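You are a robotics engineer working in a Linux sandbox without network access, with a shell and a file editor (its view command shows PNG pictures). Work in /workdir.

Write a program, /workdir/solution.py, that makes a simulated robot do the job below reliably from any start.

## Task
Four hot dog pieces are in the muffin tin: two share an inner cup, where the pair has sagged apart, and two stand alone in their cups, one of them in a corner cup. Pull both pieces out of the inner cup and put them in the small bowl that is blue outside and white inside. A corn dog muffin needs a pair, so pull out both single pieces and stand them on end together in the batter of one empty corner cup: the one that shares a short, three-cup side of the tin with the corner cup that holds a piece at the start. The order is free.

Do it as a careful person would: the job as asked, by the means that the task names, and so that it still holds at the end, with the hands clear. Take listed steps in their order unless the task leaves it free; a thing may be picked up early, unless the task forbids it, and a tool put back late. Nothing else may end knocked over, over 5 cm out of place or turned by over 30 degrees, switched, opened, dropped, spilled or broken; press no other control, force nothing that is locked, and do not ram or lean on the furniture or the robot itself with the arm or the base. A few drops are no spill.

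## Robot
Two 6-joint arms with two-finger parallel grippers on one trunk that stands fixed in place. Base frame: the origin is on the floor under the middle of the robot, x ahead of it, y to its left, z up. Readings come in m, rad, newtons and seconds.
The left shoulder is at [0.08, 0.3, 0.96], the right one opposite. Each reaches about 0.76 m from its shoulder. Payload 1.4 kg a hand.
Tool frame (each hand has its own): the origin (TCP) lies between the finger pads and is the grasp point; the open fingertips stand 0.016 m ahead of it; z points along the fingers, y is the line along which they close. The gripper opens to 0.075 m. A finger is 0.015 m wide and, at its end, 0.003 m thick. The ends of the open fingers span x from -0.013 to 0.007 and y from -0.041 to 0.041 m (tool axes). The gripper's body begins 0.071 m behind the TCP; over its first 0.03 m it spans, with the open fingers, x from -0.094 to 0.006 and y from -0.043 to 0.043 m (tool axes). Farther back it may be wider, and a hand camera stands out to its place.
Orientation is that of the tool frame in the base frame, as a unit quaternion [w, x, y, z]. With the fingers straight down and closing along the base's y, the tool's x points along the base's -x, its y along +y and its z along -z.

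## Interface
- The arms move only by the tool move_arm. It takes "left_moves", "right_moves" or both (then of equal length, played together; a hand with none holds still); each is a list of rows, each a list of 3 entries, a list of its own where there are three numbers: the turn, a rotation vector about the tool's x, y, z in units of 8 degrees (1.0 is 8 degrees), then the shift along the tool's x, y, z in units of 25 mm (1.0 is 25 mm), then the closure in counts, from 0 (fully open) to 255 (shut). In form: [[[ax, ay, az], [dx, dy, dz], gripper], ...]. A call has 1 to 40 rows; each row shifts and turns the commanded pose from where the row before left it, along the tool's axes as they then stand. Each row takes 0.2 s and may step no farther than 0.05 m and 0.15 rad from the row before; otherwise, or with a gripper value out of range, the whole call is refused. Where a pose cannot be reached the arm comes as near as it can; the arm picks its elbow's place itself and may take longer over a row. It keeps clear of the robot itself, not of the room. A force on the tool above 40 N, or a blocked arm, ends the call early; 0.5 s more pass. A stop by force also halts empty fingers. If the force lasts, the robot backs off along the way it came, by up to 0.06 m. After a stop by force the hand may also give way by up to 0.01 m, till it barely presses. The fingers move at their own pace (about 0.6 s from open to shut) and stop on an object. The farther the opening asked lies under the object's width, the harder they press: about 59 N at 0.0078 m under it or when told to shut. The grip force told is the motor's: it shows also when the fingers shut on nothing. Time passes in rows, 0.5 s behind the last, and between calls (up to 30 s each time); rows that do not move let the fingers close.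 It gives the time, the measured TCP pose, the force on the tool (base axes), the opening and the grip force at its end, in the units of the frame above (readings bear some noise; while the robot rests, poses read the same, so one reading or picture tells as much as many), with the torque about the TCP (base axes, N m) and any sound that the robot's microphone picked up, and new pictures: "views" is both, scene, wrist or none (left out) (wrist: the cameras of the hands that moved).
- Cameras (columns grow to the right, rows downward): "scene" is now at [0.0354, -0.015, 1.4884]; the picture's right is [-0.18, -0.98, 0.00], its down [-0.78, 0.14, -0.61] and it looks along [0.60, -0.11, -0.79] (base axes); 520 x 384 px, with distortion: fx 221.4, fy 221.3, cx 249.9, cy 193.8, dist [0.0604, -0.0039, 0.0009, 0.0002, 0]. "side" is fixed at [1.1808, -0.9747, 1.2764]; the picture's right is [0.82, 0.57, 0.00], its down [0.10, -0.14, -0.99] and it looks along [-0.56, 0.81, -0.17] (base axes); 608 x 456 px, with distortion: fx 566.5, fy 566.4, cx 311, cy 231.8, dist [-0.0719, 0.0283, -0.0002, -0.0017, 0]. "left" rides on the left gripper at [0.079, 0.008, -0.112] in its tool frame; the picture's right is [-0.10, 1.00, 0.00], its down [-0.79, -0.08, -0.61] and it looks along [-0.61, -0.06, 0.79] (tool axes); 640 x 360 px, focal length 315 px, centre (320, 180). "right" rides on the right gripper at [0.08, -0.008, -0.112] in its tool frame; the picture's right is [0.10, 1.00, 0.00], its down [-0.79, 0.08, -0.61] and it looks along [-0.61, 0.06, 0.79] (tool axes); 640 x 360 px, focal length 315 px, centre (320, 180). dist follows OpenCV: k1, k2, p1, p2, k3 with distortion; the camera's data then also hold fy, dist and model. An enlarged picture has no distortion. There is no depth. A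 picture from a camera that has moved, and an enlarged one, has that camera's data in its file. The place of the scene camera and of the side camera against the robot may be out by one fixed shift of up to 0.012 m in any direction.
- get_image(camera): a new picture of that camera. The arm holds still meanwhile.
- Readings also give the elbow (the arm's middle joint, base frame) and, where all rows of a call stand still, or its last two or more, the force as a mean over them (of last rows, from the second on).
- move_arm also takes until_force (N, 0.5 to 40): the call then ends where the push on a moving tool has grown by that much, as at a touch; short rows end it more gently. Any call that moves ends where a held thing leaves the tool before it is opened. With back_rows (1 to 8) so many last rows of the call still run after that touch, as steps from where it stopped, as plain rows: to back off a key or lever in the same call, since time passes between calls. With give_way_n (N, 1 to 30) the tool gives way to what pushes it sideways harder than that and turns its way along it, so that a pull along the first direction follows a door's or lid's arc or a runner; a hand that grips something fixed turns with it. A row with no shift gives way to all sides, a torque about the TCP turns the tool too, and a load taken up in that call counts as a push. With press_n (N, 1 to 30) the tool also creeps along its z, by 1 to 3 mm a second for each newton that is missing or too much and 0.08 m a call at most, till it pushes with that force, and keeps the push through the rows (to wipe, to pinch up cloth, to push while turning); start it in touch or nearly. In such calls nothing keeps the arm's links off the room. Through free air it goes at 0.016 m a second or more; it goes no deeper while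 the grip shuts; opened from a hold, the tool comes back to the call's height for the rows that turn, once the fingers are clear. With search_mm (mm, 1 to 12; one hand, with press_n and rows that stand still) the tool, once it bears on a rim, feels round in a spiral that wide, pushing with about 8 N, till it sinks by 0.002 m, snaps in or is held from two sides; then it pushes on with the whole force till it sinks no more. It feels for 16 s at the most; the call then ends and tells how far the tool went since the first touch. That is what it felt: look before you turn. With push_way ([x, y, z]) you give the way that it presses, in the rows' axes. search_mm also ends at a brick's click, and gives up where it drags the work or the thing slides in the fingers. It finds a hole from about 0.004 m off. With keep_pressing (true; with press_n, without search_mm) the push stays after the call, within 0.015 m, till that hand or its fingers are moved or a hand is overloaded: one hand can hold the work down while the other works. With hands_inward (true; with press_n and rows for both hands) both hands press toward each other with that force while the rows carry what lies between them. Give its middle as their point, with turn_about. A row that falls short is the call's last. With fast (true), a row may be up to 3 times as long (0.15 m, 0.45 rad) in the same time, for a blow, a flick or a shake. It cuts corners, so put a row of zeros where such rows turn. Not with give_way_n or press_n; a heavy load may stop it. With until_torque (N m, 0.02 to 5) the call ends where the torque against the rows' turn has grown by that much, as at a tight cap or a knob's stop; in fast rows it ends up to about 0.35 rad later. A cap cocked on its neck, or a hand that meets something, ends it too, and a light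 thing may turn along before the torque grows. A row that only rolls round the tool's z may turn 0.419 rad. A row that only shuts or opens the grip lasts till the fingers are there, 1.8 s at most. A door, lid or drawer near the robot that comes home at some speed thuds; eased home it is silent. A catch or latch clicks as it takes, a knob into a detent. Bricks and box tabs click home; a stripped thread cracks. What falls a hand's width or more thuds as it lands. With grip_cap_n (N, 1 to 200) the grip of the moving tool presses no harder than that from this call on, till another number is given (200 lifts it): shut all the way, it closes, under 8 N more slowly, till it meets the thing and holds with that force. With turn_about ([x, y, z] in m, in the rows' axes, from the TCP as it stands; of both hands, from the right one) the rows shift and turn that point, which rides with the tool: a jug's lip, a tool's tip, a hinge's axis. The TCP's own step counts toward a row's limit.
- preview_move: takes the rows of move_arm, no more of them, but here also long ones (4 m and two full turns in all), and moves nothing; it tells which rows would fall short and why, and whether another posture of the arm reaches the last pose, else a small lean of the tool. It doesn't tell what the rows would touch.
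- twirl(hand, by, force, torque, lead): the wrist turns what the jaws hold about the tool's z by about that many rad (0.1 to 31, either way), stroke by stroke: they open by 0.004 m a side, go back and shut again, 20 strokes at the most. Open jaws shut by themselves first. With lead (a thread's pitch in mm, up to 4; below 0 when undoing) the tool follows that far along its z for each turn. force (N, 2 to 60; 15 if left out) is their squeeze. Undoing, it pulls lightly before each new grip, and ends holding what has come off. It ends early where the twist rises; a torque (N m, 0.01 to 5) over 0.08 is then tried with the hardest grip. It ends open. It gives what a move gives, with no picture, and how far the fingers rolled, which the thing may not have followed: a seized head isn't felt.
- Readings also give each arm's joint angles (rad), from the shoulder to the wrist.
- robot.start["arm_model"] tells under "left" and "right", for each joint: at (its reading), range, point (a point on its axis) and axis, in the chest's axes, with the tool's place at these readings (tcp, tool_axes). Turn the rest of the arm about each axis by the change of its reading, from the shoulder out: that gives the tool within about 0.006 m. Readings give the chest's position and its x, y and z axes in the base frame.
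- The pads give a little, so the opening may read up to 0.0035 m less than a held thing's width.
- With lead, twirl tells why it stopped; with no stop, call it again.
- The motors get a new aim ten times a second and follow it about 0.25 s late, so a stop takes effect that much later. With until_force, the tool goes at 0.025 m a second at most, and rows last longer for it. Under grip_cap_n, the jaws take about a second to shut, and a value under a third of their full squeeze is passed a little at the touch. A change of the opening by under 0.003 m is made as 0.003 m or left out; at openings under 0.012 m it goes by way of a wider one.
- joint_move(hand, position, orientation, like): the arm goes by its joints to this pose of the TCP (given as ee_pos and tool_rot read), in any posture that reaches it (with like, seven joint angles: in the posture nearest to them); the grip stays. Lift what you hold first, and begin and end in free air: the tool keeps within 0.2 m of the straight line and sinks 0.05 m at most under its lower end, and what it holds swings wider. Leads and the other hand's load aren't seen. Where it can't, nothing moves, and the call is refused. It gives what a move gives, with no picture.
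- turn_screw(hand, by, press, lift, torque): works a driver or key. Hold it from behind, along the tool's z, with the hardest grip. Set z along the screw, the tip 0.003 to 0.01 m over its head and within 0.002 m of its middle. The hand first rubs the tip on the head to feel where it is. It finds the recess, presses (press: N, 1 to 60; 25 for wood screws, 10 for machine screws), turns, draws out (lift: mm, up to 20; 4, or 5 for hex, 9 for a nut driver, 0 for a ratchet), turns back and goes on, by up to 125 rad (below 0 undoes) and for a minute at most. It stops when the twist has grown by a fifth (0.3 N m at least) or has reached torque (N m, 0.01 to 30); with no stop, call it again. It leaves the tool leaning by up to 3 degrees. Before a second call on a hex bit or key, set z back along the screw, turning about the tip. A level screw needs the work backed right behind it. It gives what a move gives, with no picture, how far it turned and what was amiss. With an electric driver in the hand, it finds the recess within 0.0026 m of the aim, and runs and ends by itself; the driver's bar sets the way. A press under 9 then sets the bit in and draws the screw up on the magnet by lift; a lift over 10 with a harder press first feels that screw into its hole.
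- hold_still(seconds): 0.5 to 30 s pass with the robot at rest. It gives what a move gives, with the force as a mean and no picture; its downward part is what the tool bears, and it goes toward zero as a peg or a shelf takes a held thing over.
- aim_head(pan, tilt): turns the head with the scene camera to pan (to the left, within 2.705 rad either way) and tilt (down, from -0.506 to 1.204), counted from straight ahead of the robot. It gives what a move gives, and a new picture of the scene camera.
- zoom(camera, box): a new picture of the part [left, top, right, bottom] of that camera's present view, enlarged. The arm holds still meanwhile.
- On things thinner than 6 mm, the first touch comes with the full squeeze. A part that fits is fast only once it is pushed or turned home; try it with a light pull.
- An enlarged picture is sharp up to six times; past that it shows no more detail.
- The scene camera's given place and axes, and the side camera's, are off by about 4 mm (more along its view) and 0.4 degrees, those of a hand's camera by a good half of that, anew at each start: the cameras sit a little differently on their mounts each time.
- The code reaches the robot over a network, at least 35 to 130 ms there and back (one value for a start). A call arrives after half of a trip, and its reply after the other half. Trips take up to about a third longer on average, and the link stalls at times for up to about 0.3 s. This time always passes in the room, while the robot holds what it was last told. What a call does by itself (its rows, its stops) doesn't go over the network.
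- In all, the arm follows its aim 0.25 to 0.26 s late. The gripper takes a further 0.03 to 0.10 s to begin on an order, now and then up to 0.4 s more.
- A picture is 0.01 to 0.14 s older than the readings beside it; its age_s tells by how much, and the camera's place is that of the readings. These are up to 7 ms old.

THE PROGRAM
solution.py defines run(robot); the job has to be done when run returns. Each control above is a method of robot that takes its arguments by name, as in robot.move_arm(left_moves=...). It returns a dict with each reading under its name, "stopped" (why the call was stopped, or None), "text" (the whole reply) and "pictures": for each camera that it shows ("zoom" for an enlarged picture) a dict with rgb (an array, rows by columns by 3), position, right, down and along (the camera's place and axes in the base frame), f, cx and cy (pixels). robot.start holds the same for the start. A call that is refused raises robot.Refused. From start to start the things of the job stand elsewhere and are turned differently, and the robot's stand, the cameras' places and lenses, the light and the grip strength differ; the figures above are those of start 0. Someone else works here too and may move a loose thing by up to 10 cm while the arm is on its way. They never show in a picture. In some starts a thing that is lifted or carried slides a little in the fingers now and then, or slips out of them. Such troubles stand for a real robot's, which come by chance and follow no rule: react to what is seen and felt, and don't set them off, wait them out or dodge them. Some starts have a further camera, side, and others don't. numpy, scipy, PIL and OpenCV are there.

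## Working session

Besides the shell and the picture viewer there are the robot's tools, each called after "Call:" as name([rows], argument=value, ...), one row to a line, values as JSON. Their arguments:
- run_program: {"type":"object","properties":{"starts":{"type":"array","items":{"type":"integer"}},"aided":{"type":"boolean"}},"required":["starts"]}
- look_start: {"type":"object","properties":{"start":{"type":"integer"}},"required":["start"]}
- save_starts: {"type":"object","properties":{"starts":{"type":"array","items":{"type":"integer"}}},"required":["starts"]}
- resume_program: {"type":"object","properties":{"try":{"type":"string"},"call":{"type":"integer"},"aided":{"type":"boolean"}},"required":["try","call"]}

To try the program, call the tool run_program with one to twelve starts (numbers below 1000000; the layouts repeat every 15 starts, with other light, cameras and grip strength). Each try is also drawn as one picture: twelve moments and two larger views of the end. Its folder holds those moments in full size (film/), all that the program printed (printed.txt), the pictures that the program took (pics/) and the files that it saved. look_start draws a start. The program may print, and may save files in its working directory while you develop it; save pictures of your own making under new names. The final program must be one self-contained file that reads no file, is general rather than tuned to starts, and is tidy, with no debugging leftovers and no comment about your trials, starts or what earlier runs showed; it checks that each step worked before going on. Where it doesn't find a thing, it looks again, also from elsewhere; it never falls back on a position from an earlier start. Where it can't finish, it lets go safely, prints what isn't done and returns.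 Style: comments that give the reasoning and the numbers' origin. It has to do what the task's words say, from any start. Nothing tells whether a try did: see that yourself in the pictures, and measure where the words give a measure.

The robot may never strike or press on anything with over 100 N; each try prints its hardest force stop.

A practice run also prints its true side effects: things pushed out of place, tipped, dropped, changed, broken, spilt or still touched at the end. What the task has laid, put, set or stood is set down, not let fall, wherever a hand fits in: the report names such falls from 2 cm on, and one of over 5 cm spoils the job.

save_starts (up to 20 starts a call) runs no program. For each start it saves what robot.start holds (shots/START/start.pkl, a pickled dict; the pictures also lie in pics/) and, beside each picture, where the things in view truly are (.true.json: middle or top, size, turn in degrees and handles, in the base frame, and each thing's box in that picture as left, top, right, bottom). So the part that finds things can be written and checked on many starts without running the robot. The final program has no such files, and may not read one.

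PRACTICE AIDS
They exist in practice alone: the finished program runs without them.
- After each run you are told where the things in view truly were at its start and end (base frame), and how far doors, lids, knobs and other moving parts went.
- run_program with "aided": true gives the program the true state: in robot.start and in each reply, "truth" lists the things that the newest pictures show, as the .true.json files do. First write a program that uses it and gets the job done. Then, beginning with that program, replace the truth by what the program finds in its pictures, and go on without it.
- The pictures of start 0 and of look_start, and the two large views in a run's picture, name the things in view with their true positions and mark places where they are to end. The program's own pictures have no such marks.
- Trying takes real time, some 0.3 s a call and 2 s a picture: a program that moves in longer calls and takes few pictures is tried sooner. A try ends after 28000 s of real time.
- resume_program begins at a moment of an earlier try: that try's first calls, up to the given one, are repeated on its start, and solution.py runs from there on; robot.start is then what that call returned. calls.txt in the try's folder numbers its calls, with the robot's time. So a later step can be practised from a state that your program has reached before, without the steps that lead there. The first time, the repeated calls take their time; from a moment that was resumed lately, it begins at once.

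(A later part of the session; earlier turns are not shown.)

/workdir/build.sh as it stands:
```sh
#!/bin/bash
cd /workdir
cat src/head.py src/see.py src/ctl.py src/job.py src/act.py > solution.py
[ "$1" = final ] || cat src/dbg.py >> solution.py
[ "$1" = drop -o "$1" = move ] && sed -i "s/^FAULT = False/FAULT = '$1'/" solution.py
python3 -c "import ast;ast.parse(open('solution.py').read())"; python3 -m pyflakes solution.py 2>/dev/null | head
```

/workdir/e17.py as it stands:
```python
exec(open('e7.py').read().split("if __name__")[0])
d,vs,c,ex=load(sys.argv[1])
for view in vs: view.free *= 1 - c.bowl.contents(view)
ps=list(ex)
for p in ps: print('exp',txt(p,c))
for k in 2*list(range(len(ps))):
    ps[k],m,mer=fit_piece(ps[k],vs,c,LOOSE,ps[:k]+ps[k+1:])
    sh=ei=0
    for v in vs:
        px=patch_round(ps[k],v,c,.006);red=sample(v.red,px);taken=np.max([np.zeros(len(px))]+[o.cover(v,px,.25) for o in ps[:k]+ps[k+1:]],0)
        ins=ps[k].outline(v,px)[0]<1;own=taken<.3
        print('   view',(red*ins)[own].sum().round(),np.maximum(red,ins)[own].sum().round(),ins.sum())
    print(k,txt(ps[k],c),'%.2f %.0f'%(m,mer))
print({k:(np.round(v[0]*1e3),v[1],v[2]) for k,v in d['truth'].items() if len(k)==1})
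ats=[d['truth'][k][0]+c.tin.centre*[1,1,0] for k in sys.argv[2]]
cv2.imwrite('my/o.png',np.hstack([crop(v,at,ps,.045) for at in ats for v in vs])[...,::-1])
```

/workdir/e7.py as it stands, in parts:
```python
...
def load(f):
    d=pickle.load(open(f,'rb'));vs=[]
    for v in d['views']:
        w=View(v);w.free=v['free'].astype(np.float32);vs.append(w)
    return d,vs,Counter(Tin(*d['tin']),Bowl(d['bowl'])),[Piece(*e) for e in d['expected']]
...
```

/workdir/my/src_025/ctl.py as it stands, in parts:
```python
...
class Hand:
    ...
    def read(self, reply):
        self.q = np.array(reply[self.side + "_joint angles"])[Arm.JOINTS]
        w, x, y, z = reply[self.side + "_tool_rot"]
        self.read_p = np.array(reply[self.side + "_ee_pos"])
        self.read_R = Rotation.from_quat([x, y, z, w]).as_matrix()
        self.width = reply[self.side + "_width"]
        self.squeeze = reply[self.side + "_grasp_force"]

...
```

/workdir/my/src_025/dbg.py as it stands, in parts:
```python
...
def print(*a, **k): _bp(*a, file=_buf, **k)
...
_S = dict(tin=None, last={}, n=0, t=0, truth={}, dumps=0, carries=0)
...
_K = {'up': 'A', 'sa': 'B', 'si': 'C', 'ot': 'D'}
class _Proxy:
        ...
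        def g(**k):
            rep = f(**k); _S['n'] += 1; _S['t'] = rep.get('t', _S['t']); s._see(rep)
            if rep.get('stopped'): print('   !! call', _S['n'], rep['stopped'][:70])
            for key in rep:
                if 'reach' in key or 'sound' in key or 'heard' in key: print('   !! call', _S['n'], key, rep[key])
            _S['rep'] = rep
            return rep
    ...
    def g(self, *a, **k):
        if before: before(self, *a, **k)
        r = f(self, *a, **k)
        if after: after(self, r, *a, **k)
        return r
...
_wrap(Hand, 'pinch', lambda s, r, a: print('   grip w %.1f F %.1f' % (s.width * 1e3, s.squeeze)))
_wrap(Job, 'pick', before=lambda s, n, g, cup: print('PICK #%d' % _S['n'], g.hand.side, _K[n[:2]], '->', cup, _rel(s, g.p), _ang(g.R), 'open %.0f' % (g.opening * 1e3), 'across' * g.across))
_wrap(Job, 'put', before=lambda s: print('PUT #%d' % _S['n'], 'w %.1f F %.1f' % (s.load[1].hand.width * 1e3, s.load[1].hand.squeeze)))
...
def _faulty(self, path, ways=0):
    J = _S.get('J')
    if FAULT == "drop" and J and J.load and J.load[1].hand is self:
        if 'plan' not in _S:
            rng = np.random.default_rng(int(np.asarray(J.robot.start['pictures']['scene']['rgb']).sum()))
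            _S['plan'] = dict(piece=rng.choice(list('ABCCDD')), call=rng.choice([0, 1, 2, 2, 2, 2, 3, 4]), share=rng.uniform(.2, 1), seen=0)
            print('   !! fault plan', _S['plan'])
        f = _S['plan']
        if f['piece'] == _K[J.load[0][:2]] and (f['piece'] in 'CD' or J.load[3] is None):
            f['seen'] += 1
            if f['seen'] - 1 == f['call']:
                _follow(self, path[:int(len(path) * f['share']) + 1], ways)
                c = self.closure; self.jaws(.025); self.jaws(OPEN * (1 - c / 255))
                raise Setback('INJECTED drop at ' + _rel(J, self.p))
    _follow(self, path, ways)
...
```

View /workdir/my/o.png

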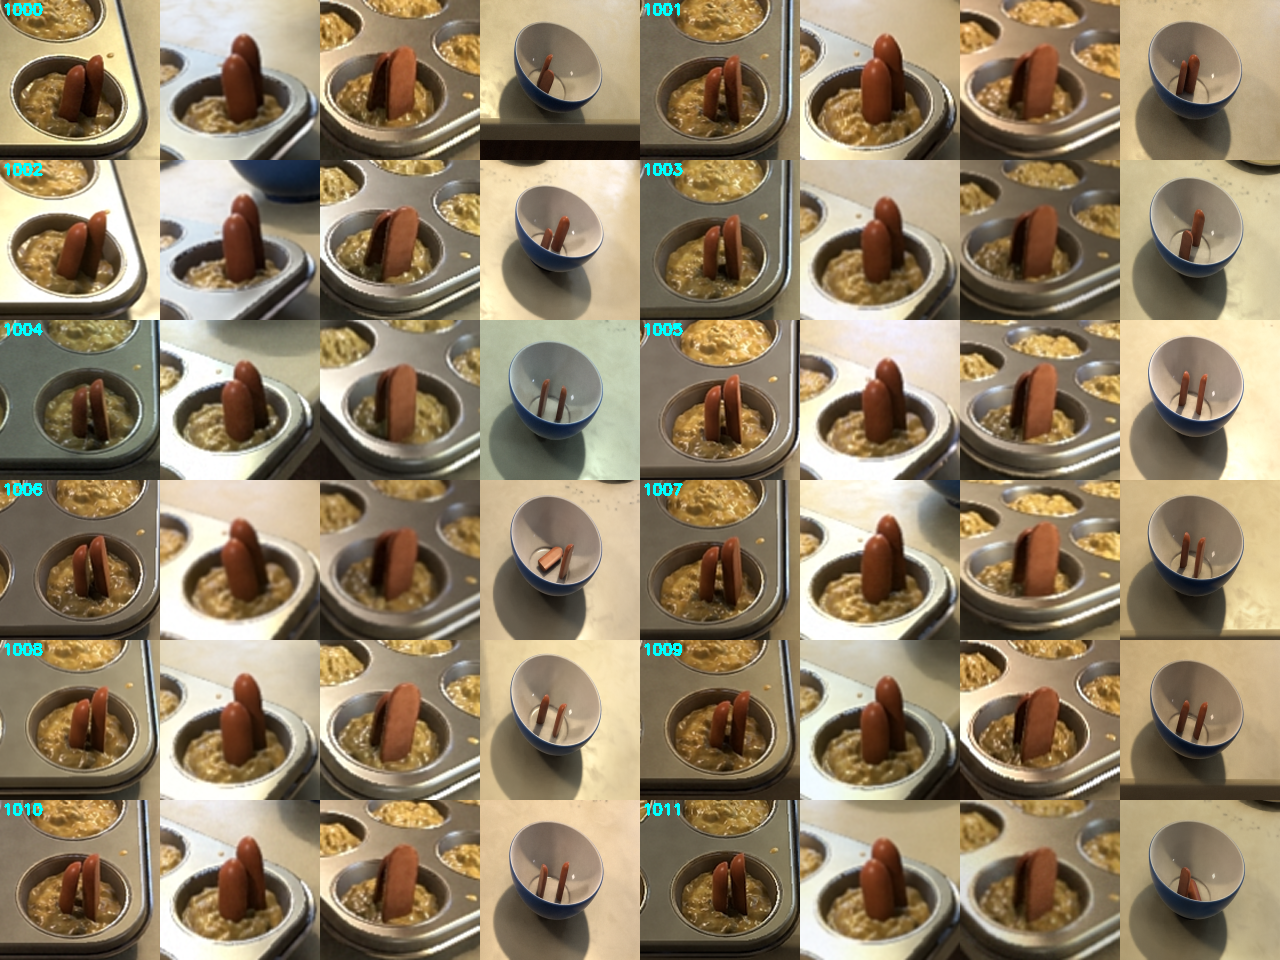

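```bash
cd /workdir && python3 - <<'EOF'
s=open('src/dbg.py').read()
old=s[s.index("            _S['plan'] = dict(piece="):s.index("            f['seen'] += 1")]
new='''            _S['plan'] = {k: dict(call=int(rng.choice([0, 1, 1, 2, 2, 2, 3, 4])), share=round(rng.uniform(.2, 1), 2), seen=0) for k in [rng.choice(list('CD')), rng.choice(list('ABCD'))]}
            print('   !! fault plan', _S['plan'])
        k = _K[J.load[0][:2]]; f = _S['plan'].get(k)
        if f:
'''
s=s.replace(old,new)
s=s.replace("'across' * g.across))","'across' * g.across, 'ft%.0f' % (g.from_top * 1e3)))")
open('src/dbg.py','w').write(s)
EOF
sed -n '/^def _faulty/,/^Hand.follow/p' src/dbg.py; ./build.sh drop
```

```text
def _faulty(self, path, ways=0):
    J = _S.get('J')
    if FAULT == "drop" and J and J.load and J.load[1].hand is self:
        if 'plan' not in _S:
            rng = np.random.default_rng(int(np.asarray(J.robot.start['pictures']['scene']['rgb']).sum()))
            _S['plan'] = {k: dict(call=int(rng.choice([0, 1, 1, 2, 2, 2, 3, 4])), share=round(rng.uniform(.2, 1), 2), seen=0) for k in [rng.choice(list('CD')), rng.choice(list('ABCD'))]}
            print('   !! fault plan', _S['plan'])
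        k = _K[J.load[0][:2]]; f = _S['plan'].get(k)
        if f:
            f['seen'] += 1
            if f['seen'] - 1 == f['call']:
                _follow(self, path[:int(len(path) * f['share']) + 1], ways)
                c = self.closure; self.jaws(.025); self.jaws(OPEN * (1 - c / 255))
                raise Setback('INJECTED drop at ' + _rel(J, self.p))
    _follow(self, path, ways)
Hand.follow = _faulty
```

Call:
run_program(starts=[120,121,122,123,124,125,126,127,128,129,130,131], aided=true)

```text
start 120: the program ran to its end; ended at 475 s after 275 calls; force stops 0; side effects: none; picture: runs/026_start120/film.png
truly, at the start (base frame, m): hot dog piece middle [0.699, 0.159, 0.943], turned 8.0 degrees; cereal bowl middle [0.604, -0.172, 0.944], turned -117.0 degrees; hot dog piece middle [0.689, 0.123, 0.942], turned 174.0 degrees; hot dog piece middle [0.618, 0.249, 0.941], turned 0.0 degrees; near row first muffin cup top [0.609, 0.063, 0.912], turned 0.0 degrees; hot dog piece middle [0.702, 0.251, 0.945], turned -14.0 degrees; muffin tin middle [0.735, 0.15, 0.925], turned 0.0 degrees
truly, at the end (base frame, m): hot dog piece middle [0.609, -0.192, 0.947], turned -2.0 degrees; cereal bowl middle [0.604, -0.172, 0.944], turned -117.0 degrees; hot dog piece middle [0.603, -0.157, 0.942], turned 179.0 degrees; hot dog piece middle [0.609, 0.069, 0.941], turned -7.0 degrees; near row first muffin cup top [0.609, 0.063, 0.912], turned 0.0 degrees; hot dog piece middle [0.606, 0.056, 0.954], turned -12.0 degrees
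Setback: INJECTED drop at [-130 -100 1004]
END calls 275 t 475.1 cpu 77 C[-126 -81 941] t5 D[-129 -94 954] t1

start 121: the program ran to its end; ended at 482 s after 293 calls; force stops 0; side effects: none; picture: runs/026_start121/film.png
truly, at the start (base frame, m): hot dog piece middle [0.562, 0.159, 0.943], turned 8.0 degrees; cereal bowl middle [0.518, -0.202, 0.944], turned -136.0 degrees; hot dog piece middle [0.552, 0.123, 0.942], turned 174.0 degrees; hot dog piece middle [0.481, 0.249, 0.941], turned 0.0 degrees; near row first muffin cup top [0.472, 0.063, 0.912], turned 0.0 degrees; hot dog piece middle [0.565, 0.251, 0.945], turned -14.0 degrees; muffin tin middle [0.598, 0.15, 0.925], turned 0.0 degrees
truly, at the end (base frame, m): hot dog piece middle [0.522, -0.221, 0.947], turned 3.0 degrees; cereal bowl middle [0.518, -0.202, 0.944], turned -136.0 degrees; hot dog piece middle [0.532, -0.19, 0.942], turned 166.0 degrees; hot dog piece middle [0.471, 0.069, 0.94], turned 1.0 degrees; near row first muffin cup top [0.472, 0.063, 0.912], turned 0.0 degrees; hot dog piece middle [0.469, 0.056, 0.945], turned 1.0 degrees; muffin tin middle [0.598, 0.15, 0.925], turned 0.0 degrees
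Setback: INJECTED drop at [-130 7 1047]
END calls 293 t 482.2 cpu 78 C[-127 -81 940] t1 D[-129 -94 945] t4

start 122: the program ran to its end; ended at 497 s after 333 calls; force stops 0; side effects: none; picture: runs/026_start122/film.png
truly, at the start (base frame, m): hot dog piece middle [0.684, 0.142, 0.943], turned 8.0 degrees; cereal bowl middle [0.624, -0.147, 0.944], turned -143.0 degrees; hot dog piece middle [0.674, 0.106, 0.942], turned 174.0 degrees; hot dog piece middle [0.603, 0.232, 0.941], turned 0.0 degrees; near row first muffin cup top [0.594, 0.046, 0.912], turned 0.0 degrees; hot dog piece middle [0.687, 0.234, 0.945], turned -14.0 degrees; muffin tin middle [0.72, 0.133, 0.925], turned 0.0 degrees
truly, at the end (base frame, m): hot dog piece middle [0.669, -0.201, 0.947], turned 25.0 degrees; cereal bowl middle [0.659, -0.191, 0.944], turned -142.0 degrees; hot dog piece middle [0.664, -0.177, 0.942], turned 165.0 degrees; hot dog piece middle [0.6, 0.047, 0.935], turned -13.0 degrees; near row first muffin cup top [0.594, 0.046, 0.912], turned 0.0 degrees; hot dog piece middle [0.687, 0.234, 0.945], turned -14.0 degrees
Setback: stopped in row 2 (left hand): the held thing left the tool; the commanded pose is now the measured one
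Setback: stopped in row 1 (left hand): the held thing left the tool; the commanded pose is now the measured one
Setback: stopped in row 1 (left hand): the held thing left the tool; the commanded pose is now the measured one
Setback: stopped in row 1 (left hand): the held thing left the tool; the commanded pose is now the measured one
Setback: the fingers met nothing
Not done: the single piece from the corner does not stand in the corner cup; the other single piece does not stand in the corner cup
END calls 333 t 497.0 cpu 70 C[-120 -86 935] t73 D[-33 101 945] t10

start 123: the program ran to its end; ended at 437 s after 256 calls; force stops 0; side effects: none; picture: runs/026_start123/film.png
truly, at the start (base frame, m): hot dog piece middle [0.588, 0.059, 0.943], turned 8.0 degrees; cereal bowl middle [0.464, -0.208, 0.944], turned -2.0 degrees; hot dog piece middle [0.578, 0.023, 0.942], turned 174.0 degrees; hot dog piece middle [0.507, 0.149, 0.941], turned 0.0 degrees; near row first muffin cup top [0.498, -0.037, 0.912], turned 0.0 degrees; hot dog piece middle [0.591, 0.151, 0.945], turned -14.0 degrees; muffin tin middle [0.624, 0.05, 0.925], turned 0.0 degrees
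truly, at the end (base frame, m): hot dog piece middle [0.455, -0.219, 0.947], turned -46.0 degrees; cereal bowl middle [0.464, -0.208, 0.944], turned -2.0 degrees; hot dog piece middle [0.476, -0.222, 0.923], turned 157.0 degrees; hot dog piece middle [0.497, -0.031, 0.94], turned 2.0 degrees; near row first muffin cup top [0.498, -0.037, 0.912], turned 0.0 degrees; hot dog piece middle [0.495, -0.043, 0.945], turned -6.0 degrees
Setback: INJECTED drop at [-152 -244 1037]
Setback: INJECTED drop at [-38 102 1036]
END calls 256 t 437.4 cpu 91 C[-127 -81 940] t5 D[-129 -93 945] t11

start 124: the program ran to its end; ended at 453 s after 266 calls; force stops 0; side effects: none; picture: runs/026_start124/film.png
truly, at the start (base frame, m): hot dog piece middle [0.583, 0.059, 0.943], turned 8.0 degrees; cereal bowl middle [0.556, -0.256, 0.944], turned 30.0 degrees; hot dog piece middle [0.573, 0.023, 0.942], turned 174.0 degrees; hot dog piece middle [0.502, 0.149, 0.941], turned 0.0 degrees; near row first muffin cup top [0.493, -0.037, 0.912], turned 0.0 degrees; hot dog piece middle [0.586, 0.151, 0.945], turned -14.0 degrees; muffin tin middle [0.619, 0.05, 0.925], turned 0.0 degrees
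truly, at the end (base frame, m): hot dog piece middle [0.561, -0.267, 0.947], turned 30.0 degrees; cereal bowl middle [0.556, -0.256, 0.944], turned 30.0 degrees; hot dog piece middle [0.563, -0.246, 0.942], turned 135.0 degrees; hot dog piece middle [0.493, -0.033, 0.94], turned -4.0 degrees; near row first muffin cup top [0.493, -0.037, 0.912], turned 0.0 degrees; hot dog piece middle [0.487, -0.044, 0.946], turned -7.0 degrees
Setback: INJECTED drop at [-131 -79 976]
Setback: INJECTED drop at [-38 101 969]
END calls 266 t 452.8 cpu 82 C[-126 -83 940] t2 D[-132 -94 946] t4

start 125: the program ran to its end; ended at 557 s after 320 calls; force stops 0; side effects: none; picture: runs/026_start125/film.png
truly, at the start (base frame, m): hot dog piece middle [0.634, 0.102, 0.943], turned 8.0 degrees; cereal bowl middle [0.594, -0.211, 0.944], turned -52.0 degrees; hot dog piece middle [0.624, 0.066, 0.942], turned 174.0 degrees; hot dog piece middle [0.553, 0.192, 0.941], turned 0.0 degrees; near row first muffin cup top [0.544, 0.006, 0.912], turned 0.0 degrees; hot dog piece middle [0.637, 0.194, 0.945], turned -14.0 degrees; muffin tin middle [0.67, 0.093, 0.925], turned 0.0 degrees
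truly, at the end (base frame, m): hot dog piece middle [0.598, -0.234, 0.931], turned 32.0 degrees; cereal bowl middle [0.594, -0.211, 0.944], turned -52.0 degrees; hot dog piece middle [0.583, -0.201, 0.942], turned -127.0 degrees; hot dog piece middle [0.541, 0.011, 0.94], turned -1.0 degrees; near row first muffin cup top [0.544, 0.006, 0.912], turned 0.0 degrees; hot dog piece middle [0.538, -0.003, 0.948], turned -9.0 degrees
Setback: INJECTED drop at [-46 -11 1011]
Setback: stopped in row 4 (right hand): the held thing left the tool; the commanded pose is now the measured one
Setback: INJECTED drop at [-129 9 1045]
END calls 320 t 557.2 cpu 102 C[-129 -83 940] t5 D[-132 -97 948] t5

start 126: the program ran to its end; ended at 447 s after 264 calls; force stops 0; side effects: none; picture: runs/026_start126/film.png
truly, at the start (base frame, m): hot dog piece middle [0.589, 0.109, 0.943], turned 8.0 degrees; cereal bowl middle [0.655, -0.218, 0.944], turned 15.0 degrees; hot dog piece middle [0.579, 0.073, 0.942], turned 174.0 degrees; hot dog piece middle [0.508, 0.199, 0.941], turned 0.0 degrees; near row first muffin cup top [0.499, 0.013, 0.912], turned 0.0 degrees; hot dog piece middle [0.592, 0.201, 0.945], turned -14.0 degrees; muffin tin middle [0.625, 0.1, 0.925], turned 0.0 degrees
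truly, at the end (base frame, m): hot dog piece middle [0.669, -0.206, 0.947], turned -11.0 degrees; cereal bowl middle [0.655, -0.218, 0.944], turned 15.0 degrees; hot dog piece middle [0.643, -0.227, 0.923], turned 61.0 degrees; hot dog piece middle [0.497, 0.015, 0.94], turned -4.0 degrees; near row first muffin cup top [0.499, 0.013, 0.912], turned 0.0 degrees; hot dog piece middle [0.501, 0.002, 0.949], turned -4.0 degrees
Setback: INJECTED drop at [-44 -13 1029]
Setback: INJECTED drop at [-123 -101 1040]
END calls 264 t 447.0 cpu 93 C[-128 -85 940] t8 D[-124 -98 949] t7

start 127: the program ran to its end; ended at 642 s after 372 calls; force stops 0; side effects: none; picture: runs/026_start127/film.png
truly, at the start (base frame, m): hot dog piece middle [0.684, 0.198, 0.943], turned 8.0 degrees; cereal bowl middle [0.676, -0.149, 0.944], turned -35.0 degrees; hot dog piece middle [0.674, 0.162, 0.942], turned 174.0 degrees; hot dog piece middle [0.603, 0.288, 0.941], turned 0.0 degrees; near row first muffin cup top [0.594, 0.102, 0.912], turned 0.0 degrees; hot dog piece middle [0.687, 0.29, 0.945], turned -14.0 degrees; muffin tin middle [0.72, 0.189, 0.925], turned 0.0 degrees
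truly, at the end (base frame, m): hot dog piece middle [0.679, -0.165, 0.947], turned -1.0 degrees; cereal bowl middle [0.676, -0.149, 0.944], turned -35.0 degrees; hot dog piece middle [0.673, -0.135, 0.942], turned -167.0 degrees; hot dog piece middle [0.579, 0.104, 0.94], turned -19.0 degrees; near row first muffin cup top [0.594, 0.102, 0.912], turned 0.0 degrees; hot dog piece middle [0.582, 0.116, 0.945], turned -35.0 degrees
Setback: INJECTED drop at [-142 -89 1054]
Setback: INJECTED drop at [-115 -51 1052]
END calls 372 t 641.8 cpu 140 C[-141 -85 940] t6 D[-138 -73 945] t11

start 128: the program ran to its end; ended at 707 s after 392 calls; force stops 0; side effects: none; picture: runs/026_start128/film.png
truly, at the start (base frame, m): hot dog piece middle [0.634, 0.09, 0.943], turned 8.0 degrees; cereal bowl middle [0.591, -0.232, 0.944], turned 3.0 degrees; hot dog piece middle [0.624, 0.054, 0.942], turned 174.0 degrees; hot dog piece middle [0.553, 0.18, 0.941], turned 0.0 degrees; near row first muffin cup top [0.544, -0.006, 0.912], turned 0.0 degrees; hot dog piece middle [0.637, 0.182, 0.945], turned -14.0 degrees; muffin tin middle [0.67, 0.081, 0.925], turned 0.0 degrees
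truly, at the end (base frame, m): hot dog piece middle [0.584, -0.246, 0.947], turned -39.0 degrees; cereal bowl middle [0.591, -0.232, 0.944], turned 3.0 degrees; hot dog piece middle [0.6, -0.226, 0.923], turned -108.0 degrees; hot dog piece middle [0.543, -0.004, 0.941], turned -8.0 degrees; near row first muffin cup top [0.544, -0.006, 0.912], turned 0.0 degrees; hot dog piece middle [0.544, -0.018, 0.944], turned 170.0 degrees
Setback: INJECTED drop at [-132 -87 997]
Setback: INJECTED drop at [-105 -25 1046]
END calls 392 t 707.2 cpu 170 C[-127 -85 941] t9 D[-126 -99 944] t177

start 129: the program ran to its end; ended at 861 s after 466 calls; force stops 0; side effects: none; picture: runs/026_start129/film.png
truly, at the start (base frame, m): hot dog piece middle [0.634, 0.052, 0.943], turned 8.0 degrees; cereal bowl middle [0.568, -0.251, 0.944], turned -22.0 degrees; hot dog piece middle [0.624, 0.016, 0.942], turned 174.0 degrees; hot dog piece middle [0.553, 0.142, 0.941], turned 0.0 degrees; near row first muffin cup top [0.544, -0.044, 0.912], turned 0.0 degrees; hot dog piece middle [0.637, 0.144, 0.945], turned -14.0 degrees; muffin tin middle [0.67, 0.043, 0.925], turned 0.0 degrees
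truly, at the end (base frame, m): hot dog piece middle [0.58, -0.259, 0.947], turned 58.0 degrees; cereal bowl middle [0.568, -0.251, 0.944], turned -22.0 degrees; hot dog piece middle [0.557, -0.241, 0.942], turned -143.0 degrees; hot dog piece middle [0.527, -0.043, 0.941], turned -13.0 degrees; near row first muffin cup top [0.547, -0.04, 0.912], turned -2.0 degrees; hot dog piece middle [0.528, -0.051, 0.946], turned -12.0 degrees
Setback: stopped in row 5 (right hand): the held thing left the tool; the commanded pose is now the measured one
Setback: stopped in row 3 (right hand): the held thing left the tool; the commanded pose is now the measured one
Setback: INJECTED drop at [-150 -93 1053]
Setback: the fingers get no gentle hold
Setback: the single piece from the corner is not to be seen
Not done: the other single piece does not stand in the corner cup
END calls 466 t 860.7 cpu 199 C[-149 -86 941] t16 D[-148 -94 946] t23

start 130: the program ran to its end; ended at 360 s after 213 calls; force stops 0; side effects: none; picture: runs/026_start130/film.png
truly, at the start (base frame, m): hot dog piece middle [0.634, -0.047, 0.943], turned 8.0 degrees; cereal bowl middle [0.536, -0.358, 0.944], turned -176.0 degrees; hot dog piece middle [0.624, -0.083, 0.942], turned 174.0 degrees; hot dog piece middle [0.553, 0.043, 0.941], turned 0.0 degrees; near row first muffin cup top [0.544, -0.143, 0.912], turned 0.0 degrees; hot dog piece middle [0.637, 0.045, 0.945], turned -14.0 degrees; muffin tin middle [0.67, -0.056, 0.925], turned 0.0 degrees
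truly, at the end (base frame, m): hot dog piece middle [0.546, -0.36, 0.923], turned -70.0 degrees; cereal bowl middle [0.536, -0.358, 0.944], turned -176.0 degrees; hot dog piece middle [0.526, -0.345, 0.942], turned -158.0 degrees; hot dog piece middle [0.54, -0.14, 0.942], turned 4.0 degrees; near row first muffin cup top [0.544, -0.143, 0.912], turned 0.0 degrees; hot dog piece middle [0.543, -0.152, 0.945], turned 3.0 degrees
Setback: INJECTED drop at [-140 88 1054]
END calls 213 t 359.6 cpu 61 C[-130 -84 942] t9 D[-127 -96 945] t2

start 131: the program ran to its end; ended at 494 s after 305 calls; force stops 0; side effects: none; picture: runs/026_start131/film.png
truly, at the start (base frame, m): hot dog piece middle [0.634, 0.157, 0.943], turned 8.0 degrees; cereal bowl middle [0.599, -0.207, 0.944], turned -166.0 degrees; hot dog piece middle [0.624, 0.121, 0.942], turned 174.0 degrees; hot dog piece middle [0.553, 0.247, 0.941], turned 0.0 degrees; near row first muffin cup top [0.544, 0.061, 0.912], turned 0.0 degrees; hot dog piece middle [0.637, 0.249, 0.945], turned -14.0 degrees; muffin tin middle [0.67, 0.148, 0.925], turned 0.0 degrees
truly, at the end (base frame, m): hot dog piece middle [0.595, -0.222, 0.947], turned -24.0 degrees; cereal bowl middle [0.599, -0.207, 0.944], turned -166.0 degrees; hot dog piece middle [0.6, -0.192, 0.942], turned 175.0 degrees; hot dog piece middle [0.543, 0.062, 0.941], turned -4.0 degrees; near row first muffin cup top [0.544, 0.061, 0.912], turned 0.0 degrees; hot dog piece middle [0.543, 0.049, 0.948], turned -5.0 degrees
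Setback: INJECTED drop at [-120 96 977]
Setback: the single piece from the corner is not in the fingers
END calls 305 t 493.6 cpu 84 C[-127 -86 941] t10 D[-127 -99 948] t5
```

```bash
cd /workdir && grep -vE "    row|reg |^  bowl|^      > [AB]" runs/026_start122/log.txt | cut -c1-130 | awk '/PICK.* C /{f=1} f' | head -120; grep "fault plan" runs/026_start122/log.txt
```

```text
PICK #184 left C -> 0 [-121 96 961] 1/48 open 39  ft10
   fit close 0.92 moved [1 1 -0] mid[-112 98 939] lean 12>164 f87 L55
   at#192 [-121 97 961] 1/48 err [0 1 1] q4 1.52
      > C [-116 96 940] y 1.0 t 1 [0.912, 0.967]
     jaws #194 8.1 -> 7.3 F 25.2
     jaws #199 7.8 -> 6.9 F 29.4
     jaws #203 7.4 -> 7.9 F 2.0
   grip w 7.5 F 3.7
      > C [-116 97 967] y 1.0 t 1 [0.939, 0.994]
      > C [-117 97 958] y 1.0 t 1 [0.93, 0.985]
     jaws #209 7.4 -> 7.5 F 2.7
Setback: INJECTED drop at [-119 101 986]
      > C [-116 98 989] y 3.0 t 3 [0.961, 1.016]
      > C [-117 98 1019] y 3.0 t 3 [0.991, 1.046]
PUT #212 w 7.5 F 3.0
      > C [-141 -71 1005] y -9.0 t 6 [0.977, 1.033]
      > C [-138 -73 1018] y -9.0 t 4 [0.99, 1.046]
   fit hand 0.61 moved [-2 -1 -3] mid[-135 -74 1024] lean 4>150 f79 L56
      > C [-126 -79 1020] y -9.0 t 3 [0.992, 1.047]
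      > C [-130 -76 958] y -8.0 t 8 [0.93, 0.987]
      > C [-128 -77 947] y -8.0 t 8 [0.918, 0.975]
      > C [-128 -77 942] y -9.0 t 8 [0.913, 0.97]
      > C [-125 -78 941] y -10.0 t 12 [0.912, 0.969]
   !! call 222 stopped in row 2 (left hand): the held thing left the tool; the comman
Setback: stopped in row 2 (left hand): the held thing left the tool; the commanded pose is now the measured one
      > C [-127 -77 969] y -9.0 t 13 [0.94, 0.998]
      > C [-122 -79 1027] y -10.0 t 6 [0.999, 1.055]
PUT #225 w 7.5 F 2.7
      > C [-141 -76 1017] y -17.0 t 11 [0.988, 1.045]
   fit hand 0.60 moved [-2 -0 -3] mid[-136 -79 1021] lean 3>140 f72 L56
      > C [-126 -71 1017] y -10.0 t 8 [0.989, 1.046]
      > C [-128 -72 963] y -9.0 t 14 [0.934, 0.992]
      > C [-128 -72 949] y -9.0 t 14 [0.92, 0.978]
      > C [-126 -73 946] y -9.0 t 13 [0.917, 0.975]
      > C [-126 -73 941] y -9.0 t 13 [0.912, 0.97]
   !! call 235 stopped in row 2 (left hand): the held thing left the tool; the comman
Setback: stopped in row 2 (left hand): the held thing left the tool; the commanded pose is now the measured one
      > C [-125 -73 970] y -9.0 t 16 [0.941, 0.999]
      > C [-123 -75 1023] y -10.0 t 10 [0.995, 1.052]
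PUT #238 w 7.5 F 2.5
      > C [-139 -71 1026] y -10.0 t 12 [0.998, 1.055]
   fit hand 0.59 moved [-2 0 -4] mid[-132 -72 1030] lean 5>154 f79 L56
      > C [-129 -78 1027] y -11.0 t 10 [0.998, 1.056]
      > C [-133 -76 966] y -9.0 t 17 [0.937, 0.995]
      > C [-132 -78 952] y -10.0 t 18 [0.923, 0.981]
      > C [-130 -78 946] y -10.0 t 17 [0.917, 0.975]
      > C [-130 -79 941] y -10.0 t 18 [0.912, 0.97]
   !! call 246 stopped in row 1 (left hand): the held thing left the tool; the comman
Setback: stopped in row 1 (left hand): the held thing left the tool; the commanded pose is now the measured one
      > C [-132 -79 970] y -10.0 t 18 [0.941, 0.999]
      > C [-131 -79 1032] y -11.0 t 11 [1.003, 1.061]
PUT #249 w 7.5 F 2.5
      > C [-143 -76 1011] y -17.0 t 16 [0.982, 1.04]
      > C [-144 -76 1008] y -17.0 t 17 [0.979, 1.037]
   fit hand 0.61 moved [-2 0 -3] mid[-138 -79 1011] lean 2>130 f72 L56
      > C [-125 -72 1029] y -11.0 t 11 [1.0, 1.057]
      > C [-128 -72 961] y -9.0 t 18 [0.932, 0.99]
      > C [-129 -72 949] y -9.0 t 19 [0.92, 0.978]
      > C [-126 -73 941] y -9.0 t 18 [0.912, 0.97]
      > C [-128 -72 944] y -9.0 t 20 [0.915, 0.973]
   !! call 259 stopped in row 1 (left hand): the held thing left the tool; the comman
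Setback: stopped in row 1 (left hand): the held thing left the tool; the commanded pose is now the measured one
      > C [-129 -71 971] y -9.0 t 19 [0.942, 1.0]
      > C [-126 -73 1028] y -10.0 t 13 [0.999, 1.057]
PUT #262 w 7.5 F 3.0
      > C [-140 -71 1023] y -10.0 t 16 [0.994, 1.052]
   fit hand 0.63 moved [-2 -0 -4] mid[-134 -72 1026] lean 4>151 f79 L56
      > C [-129 -77 1029] y -10.0 t 13 [1.0, 1.058]
      > C [-133 -75 960] y -9.0 t 21 [0.931, 0.989]
      > C [-131 -76 951] y -9.0 t 20 [0.922, 0.98]
      > C [-130 -77 943] y -9.0 t 20 [0.914, 0.972]
   !! call 271 stopped in row 1 (left hand): the held thing left the tool; the comman
Setback: stopped in row 1 (left hand): the held thing left the tool; the commanded pose is now the measured one
      > C [-130 -78 970] y -10.0 t 22 [0.941, 0.999]
      > C [-129 -80 1023] y -11.0 t 16 [0.994, 1.052]
PUT #274 w 7.5 F 3.0
      > C [-145 -74 1026] y -10.0 t 19 [0.997, 1.055]
   fit hand 0.63 moved [-2 -0 -4] mid[-139 -76 1029] lean 4>144 f79 L56
      > C [-130 -81 1021] y -11.0 t 16 [0.992, 1.05]
      > C [-132 -79 965] y -9.0 t 23 [0.936, 0.994]
      > C [-132 -79 951] y -9.0 t 23 [0.922, 0.98]
      > C [-131 -80 947] y -10.0 t 23 [0.918, 0.976]
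      > C [-131 -81 942] y -9.0 t 23 [0.913, 0.971]
   at#284 [-126 -76 961] -10/38 err [0 -0 3] q4 0.83
 survey 6 #297 t=439 found 2
      C mid[-132 -83 942] lean 29>-9 f81 L55 e3 dt4
      D mid[-29 100 943] lean 14>153 f80 L62 e5 dt4
PICK #297 left C -> 0 [-126 -84 959] -17/35 open 34  ft10
   fit close 0.86 moved [0 1 -0] mid[-132 -82 942] lean 29>-10 f81 L55
   at#312 [-126 -83 959] -17/35 err [-1 1 -6] q4 0.62
      > C [-131 -84 942] y -17.0 t 26 [0.913, 0.971]
     jaws #314 8.1 -> 7.8 F 1.6
     jaws #317 7.8 -> 7.8 F 1.1
     jaws #320 7.4 -> 7.8 F 0.8
     jaws #322 11.6 -> 11.8 F 0.0
      > C [-130 -84 947] y -16.0 t 30 [0.918, 0.975]
     jaws #323 6.9 -> 6.5 F 33.9
      > C [-120 -86 935] y -13.0 t 73 [0.917, 0.952]
     jaws #326 11.1 -> 10.6 F 0.1
     jaws #327 6.4 -> 7.3 F 0.1
Setback: the fingers met nothing
Not done: the single piece from the corner does not stand in the corner cup; the other single piece does not stand in the corner c
END calls 333 t 497.0 cpu 70 C[-120 -86 935] t73 D[-33 101 945] t10
   !! fault plan {np.str_('C'): {'call': 0, 'share': 0.84, 'seen': 0}, np.str_('D'): {'call': 2, 'share': 0.76, 'seen': 0}}
```

```bash
cd /workdir && grep -vE "    row|reg |^  bowl|^      > [AB]" runs/026_start129/log.txt | cut -c1-130 | awk '/PICK.* C /{f=1} f' | awk '!/^      >/{if(l)print l; l=""; print; next} {l=$0}' | head -130
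```

```text
PICK #169 left C -> 0 [-121 97 961] 5/50 open 39  ft10
   fit close 0.91 moved [0 1 0] mid[-114 100 939] lean 8>164 f93 L55
   at#177 [-121 98 961] 5/50 err [-0 1 1] q4 1.63
      > C [-116 95 940] y 5.0 t 1 [0.913, 0.968]
     jaws #179 8.1 -> 8.7 F 3.3
   grip w 8.7 F 3.6
      > C [-140 91 943] y -7.0 t 69 [0.923, 0.962]
     jaws #183 8.2 -> 7.3 F 0.0
Setback: INJECTED drop at [-122 98 984]
 survey 6 #197 t=333 found 2
      C mid[-137 91 944] lean 69>-166 f101 L55 e3 dt1
      D mid[-29 100 943] lean 14>151 f76 L64 e5 dt4
PICK #197 right C -> 0 [-157 80 956] 66/63 open 44 across ft10
   fit close 0.93 moved [1 0 -2] mid[-136 92 942] lean 69>-166 f100 L55
   at#205 [-156 80 956] 66/63 err [-1 -0 -2] q4 1.36
      > muf [673 43 925] y -1.0 t 0 [0.91, 0.941]
     jaws #216 14.4 -> 15.1 F 5.3
   grip w 15.1 F 5.4
   !! call 218 stopped in row 4 (right hand): the held thing left the tool; the comma
Setback: stopped in row 4 (right hand): the held thing left the tool; the commanded pose is now the measured one
 survey 7 #232 t=406 found 2
      C mid[-135 100 943] lean 70>171 f85 L55 e5 dt4
      D mid[-25 101 942] lean 17>157 f76 L64 e7 dt7
PICK #232 left C -> 2 [-154 110 956] -64/60 open 44 across ft10
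    low Tin call 234 q0.00 d[-1 2 3] r[ 2.4 -1.2 -0.2]
    low Tin call 234 q0.00 d[-1 2 3] r[ 2.4 -1.2 -0.2]
    low Tin call 234 q0.00 d[-1 2 3] r[ 2.4 -1.2 -0.2]
Setback: the tin is not where it was
 survey 8 #244 t=454 found 2
      C mid[-136 100 944] lean 68>174 f85 L55 e3 dt2
      D mid[-29 99 943] lean 12>138 f75 L64 e4 dt2
PICK #244 right C -> 0 [-156 95 956] 60/63 open 44 across ft10
   fit close 0.92 moved [3 1 -2] mid[-134 100 942] lean 67>174 f84 L55
   at#252 [-153 96 956] 60/63 err [-0 0 -2] q4 1.36
      > D [-30 101 945] y -15.0 t 10 [0.913, 0.978]
     jaws #263 14.4 -> 15.3 F 5.5
   grip w 15.4 F 5.4
   !! call 265 stopped in row 5 (right hand): the held thing left the tool; the comma
Setback: stopped in row 5 (right hand): the held thing left the tool; the commanded pose is now the measured one
 survey 9 #279 t=522 found 2
      C mid[-134 107 943] lean 68>151 f72 L55 e2 dt2
      D mid[-28 101 943] lean 14>149 f73 L64 e4 dt4
PICK #279 right C -> 0 [-152 108 957] 60/55 open 44 across ft10
   fit close 0.95 moved [-1 -0 0] mid[-135 106 944] lean 68>151 f72 L55
      > C [-135 112 941] y 27.0 t 50 [0.916, 0.967]
   at#294 [-153 108 957] 60/55 err [-1 0 -1] q4 1.01
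      > muf [676 43 925] y -2.0 t 0 [0.91, 0.941]
     jaws #305 14.4 -> 15.1 F 4.4
   grip w 15.1 F 4.0
   !! call 307 stopped in row 3 (right hand): the held thing left the tool; the comma
Setback: stopped in row 3 (right hand): the held thing left the tool; the commanded pose is now the measured one
 survey 10 #321 t=598 found 2
      C mid[-128 115 943] lean 54>131 f79 L55 e2 dt2
      D mid[-23 102 942] lean 16>156 f74 L64 e7 dt6
PICK #321 left C -> 0 [-133 105 959] 30/55 open 75  ft10
   fit close 0.90 moved [1 0 -1] mid[-128 116 942] lean 54>131 f80 L55
   at#328 [-132 105 962] 30/55 err [-1 -1 1] q4 1.50
      > C [-133 102 945] y 24.0 t 42 [0.918, 0.972]
   !! call 331 stopped in row 1 (left hand): the held thing left the tool; the comman
     jaws #331 8.1 -> 8.3 F 6.9
   grip w 8.3 F 6.9
      > C [-133 101 1034] y 33.0 t 42 [1.007, 1.061]
PUT #334 w 8.3 F 6.8
      > C [-142 -72 1026] y -9.0 t 30 [0.998, 1.055]
   fit hand 0.79 moved [-1 -0 -2] mid[-136 -72 1030] lean 4>128 f77 L56
      > C [-133 -74 941] y -9.0 t 28 [0.912, 0.969]
   at#347 [-131 -71 949] -12/40 err [0 1 4] q4 0.87
 survey 11 #360 t=664 found 2
      C mid[-138 -70 940] lean 15>-156 f79 L55 e6 dt-14
      D mid[-25 101 942] lean 14>143 f74 L64 e5 dt4
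PICK #360 left D -> 0 [-31 106 964] -37/58 open 43  ft10
   fit close 0.92 moved [-2 -1 1] mid[-27 100 943] lean 14>140 f73 L64
   at#368 [-34 105 964] -37/58 err [-0 -0 -0] q4 1.32
     jaws #370 8.1 -> 8.9 F 4.5
   grip w 8.9 F 3.7
      > D [-33 101 1032] y -37.0 t 11 [0.999, 1.065]
PUT #373 w 8.9 F 4.1
      > D [-155 -95 1033] y -7.0 t 3 [1.001, 1.065]
   fit hand 0.78 moved [1 0 -1] mid[-152 -93 1031] lean 4>170 f82 L63
      > D [-150 -94 945] y -4.0 t 23 [0.912, 0.978]
     jaws #378 8.2 -> 7.5 F 0.1
Setback: INJECTED drop at [-150 -93 1053]
 survey 12 #390 t=716 found 2
      C mid[-132 -70 941] lean 34>-164 f86 L55 e4 dt5
      D mid[-148 -94 944] lean 25>-170 f80 L64 e2 dt2
PICK #390 left C -> 0 [-145 -66 959] -20/60 open 32  ft10
   fit close 0.81 moved [-2 0 -1] mid[-133 -70 940] lean 33>-166 f85 L55
   at#399 [-146 -65 959] -20/60 err [-1 -0 -1] q4 1.61
     jaws #401 8.1 -> 8.7 F 0.5
     jaws #404 7.8 -> 8.3 F 3.9
   grip w 8.3 F 4.2
      > C [-133 -71 1031] y -20.0 t 28 [1.002, 1.06]
PUT #407 w 8.3 F 4.3
      > C [-158 -76 1025] y -27.0 t 8 [0.997, 1.053]
   fit hand 0.67 moved [-0 -0 -1] mid[-159 -74 1027] lean 8>145 f62 L55
      > C [-146 -79 942] y -27.0 t 6 [0.914, 0.97]
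   at#420 [-154 -73 958] -27/35 err [0 0 3] q4 0.85
 survey 13 #433 t=792 found 2
      C mid[-148 -80 939] lean 6>145 f71 L55 e2 dt-3
      D mid[-149 -94 947] lean 29>178 f68 L64 e2 dt6
PICK #433 right D -> 0 [-161 -88 966] -16/58 open 45  ft10
   fit close 0.90 moved [-0 -0 -1] mid[-149 -95 946] lean 29>177 f69 L64
   at#440 [-161 -88 966] -16/58 err [-0 -1 1] q4 1.48
      > C [-149 -86 941] y -15.0 t 15 [0.912, 0.97]
     jaws #441 12.8 -> 16.1 F 14.5
     jaws #442 12.8 -> 16.1 F 14.9
     jaws #443 8.1 -> 13.8 F 30.1
Setback: the fingers get no gentle hold
 survey 14 #459 t=846 found 1
 survey 15 #466 t=861 found 1
Setback: the single piece from the corner is not to be seen
Not done: the other single piece does not stand in the corner cup
END calls 466 t 860.7 cpu 199 C[-149 -86 941] t16 D[-148 -94 946] t23
```

```bash
cd /workdir && grep -vE "    row|reg |^  bowl" runs/026_start125/log.txt | cut -c1-130 | awk '/INJECT/{f=1} f' | awk '!/^      >/{if(l)print l; l=""; print; next} {l=$0}' | head -36; grep -hc "met nothing" runs/026_*/log.txt | tr '\n' ' '; grep -h "EST OFF" runs/026_*/log.txt | cut -c1-100; grep -h "ft22" runs/026_*/log.txt | cut -c1-100
```

```text
Setback: INJECTED drop at [-46 -11 1011]
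 survey 4 #121 t=216 found 3
      B mid[-45 -12 945] lean 17>157 f82 L50 e3 dt2
      C mid[-116 97 939] lean 8>153 f90 L54 e3 dt3
      D mid[-29 101 943] lean 16>162 f77 L63 e5 dt6
PICK #121 left B -> 1 [-51 -10 961] -21/38 open 40  ft10
   fit close 0.86 moved [1 -0 -0] mid[-44 -13 945] lean 17>158 f82 L50
   at#129 [-51 -10 961] -21/38 err [-1 1 1] q4 0.69
     jaws #131 8.1 -> 8.8 F 4.5
   grip w 8.8 F 4.5
      > B [-47 -12 1029] y 158.0 t 23 [1.002, 1.055]
PUT #134 w 8.8 F 4.8
      > B [-137 2 1040] y 164.0 t 8 [1.014, 1.065]
   fit hand 0.63 moved [1 -0 1] mid[-136 1 1038] lean 11>160 f74 L49
      > B [-126 -2 937] y 171.0 t 2 [0.912, 0.962]
   at#142 [-132 -1 951] -8/24 err [1 1 -0] q4 0.84
 survey 5 #155 t=284 found 3
      B mid[-125 -2 938] lean 3>114 f83 L50 e1 dt1
      C mid[-115 97 940] lean 10>161 f89 L54 e3 dt5
      D mid[-29 100 943] lean 17>161 f77 L63 e5 dt7
PICK #155 right B -> None [-128 -3 954] 9/50 open 37  ft10
   fit close 0.88 moved [-0 -0 -1] mid[-125 -2 937] lean 3>112 f83 L50
   at#163 [-128 -4 954] 9/50 err [0 -1 -1] q4 0.78
     jaws #165 8.1 -> 8.4 F 7.1
   grip w 8.4 F 7.5
      > B [-125 2 1041] y -170.0 t 10 [1.015, 1.067]
PUT #168 w 8.5 F 8.1
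      > B [-103 -320 1029] y -127.0 t 8 [1.003, 1.054]
   fit hand 0.79 moved [1 0 -1] mid[-100 -321 1025] lean 5>-106 f144 L50
      > B [-91 -309 1025] y -153.0 t 6 [1.0, 1.051]
   !! call 171 stopped in row 4 (right hand): the held thing left the tool; the comma
Setback: stopped in row 4 (right hand): the held thing left the tool; the commanded pose is now the measured one
PUT #172 w 8.4 F 7.1
      > B [-105 -323 1032] y -127.0 t 7 [1.006, 1.057]
   fit hand 0.78 moved [0 -0 -2] mid[-101 -324 1030] lean 5>-116 f144 L51
      > B [-88 -298 947] y -127.0 t 8 [0.921, 0.972]
0 0 1 0 0 0 0 0 0 0 0 0       D mid[-134 4 946] lean 78>119 f45 L63 e9 dt5 !! EST OFF
PICK #257 left D -> 2 [-131 -2 950] -34/25 open 22  ft22
```

```bash
cd /workdir && export OMP_NUM_THREADS=1; python3 e17.py runs/026_start129/sv11.pkl C | grep -v view | cut -c1-200; python3 e7.py runs/026_start129/sv11.pkl C | head -2;  python3 e14.py my/src_024/see.py runs/026_start129/sv11.pkl; python3 e14.py src/see.py runs/026_start129/sv11.pkl fresh
```

```text
exp mid[-127  -71  944] lean 0>95 f78 L55
exp mid[-23 102 942] lean 16>156 f74 L64
0 mid[-140  -71  940] lean 9>-136 f81 L55 0.82 431
1 mid[-24 101 942] lean 14>146 f74 L64 0.91 1070
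0 mid[-138  -70  940] lean 15>-156 f79 L55 0.83 439
1 mid[-25 101 942] lean 14>143 f74 L64 0.92 1069
{'A': (array([ -96., -302.,  947.]), 58.0, 0), 'B': (array([-119., -284.,  942.]), -143.0, 0), 'C': (array([-133.,  -74.,  941.]), -10.0, 29), 'D': (array([-29., 102., 945.]), -16.0, 10)}
mid[-138  -70  940] lean 15>-156 f79 L55
mid[-25 101 942] lean 14>143 f74 L64
026_start129/sv11.pkl C mid[-138  -70  940] lean 16>-153 f78 L55 | true [-133.  -74.  941.] -10.0 29
up 2 rms face,lean,xy [1.6 9.7 5.5]
lying 0 rms face,lean,xy [nan nan nan]
3s
up 2 rms face,lean,xy [1.7 8.5 2.8]
lying 0 rms face,lean,xy [nan nan nan]
8s/workdir/e14.py:24: RuntimeWarning: Mean of empty slice.
  for k in (0,1): q=r[r[:,0]==k];print('lying' if k else 'up',len(q),'rms face,lean,xy',np.sqrt((q[:,1:]**2).mean(0)).round(1))
numpy/_core/_methods.py:136: RuntimeWarning: invalid value encountered in divide
  ret = um.true_divide(
/workdir/e14.py:24: RuntimeWarning: Mean of empty slice.
  for k in (0,1): q=r[r[:,0]==k];print('lying' if k else 'up',len(q),'rms face,lean,xy',np.sqrt((q[:,1:]**2).mean(0)).round(1))
numpy/_core/_methods.py:136: RuntimeWarning: invalid value encountered in divide
  ret = um.true_divide(
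```

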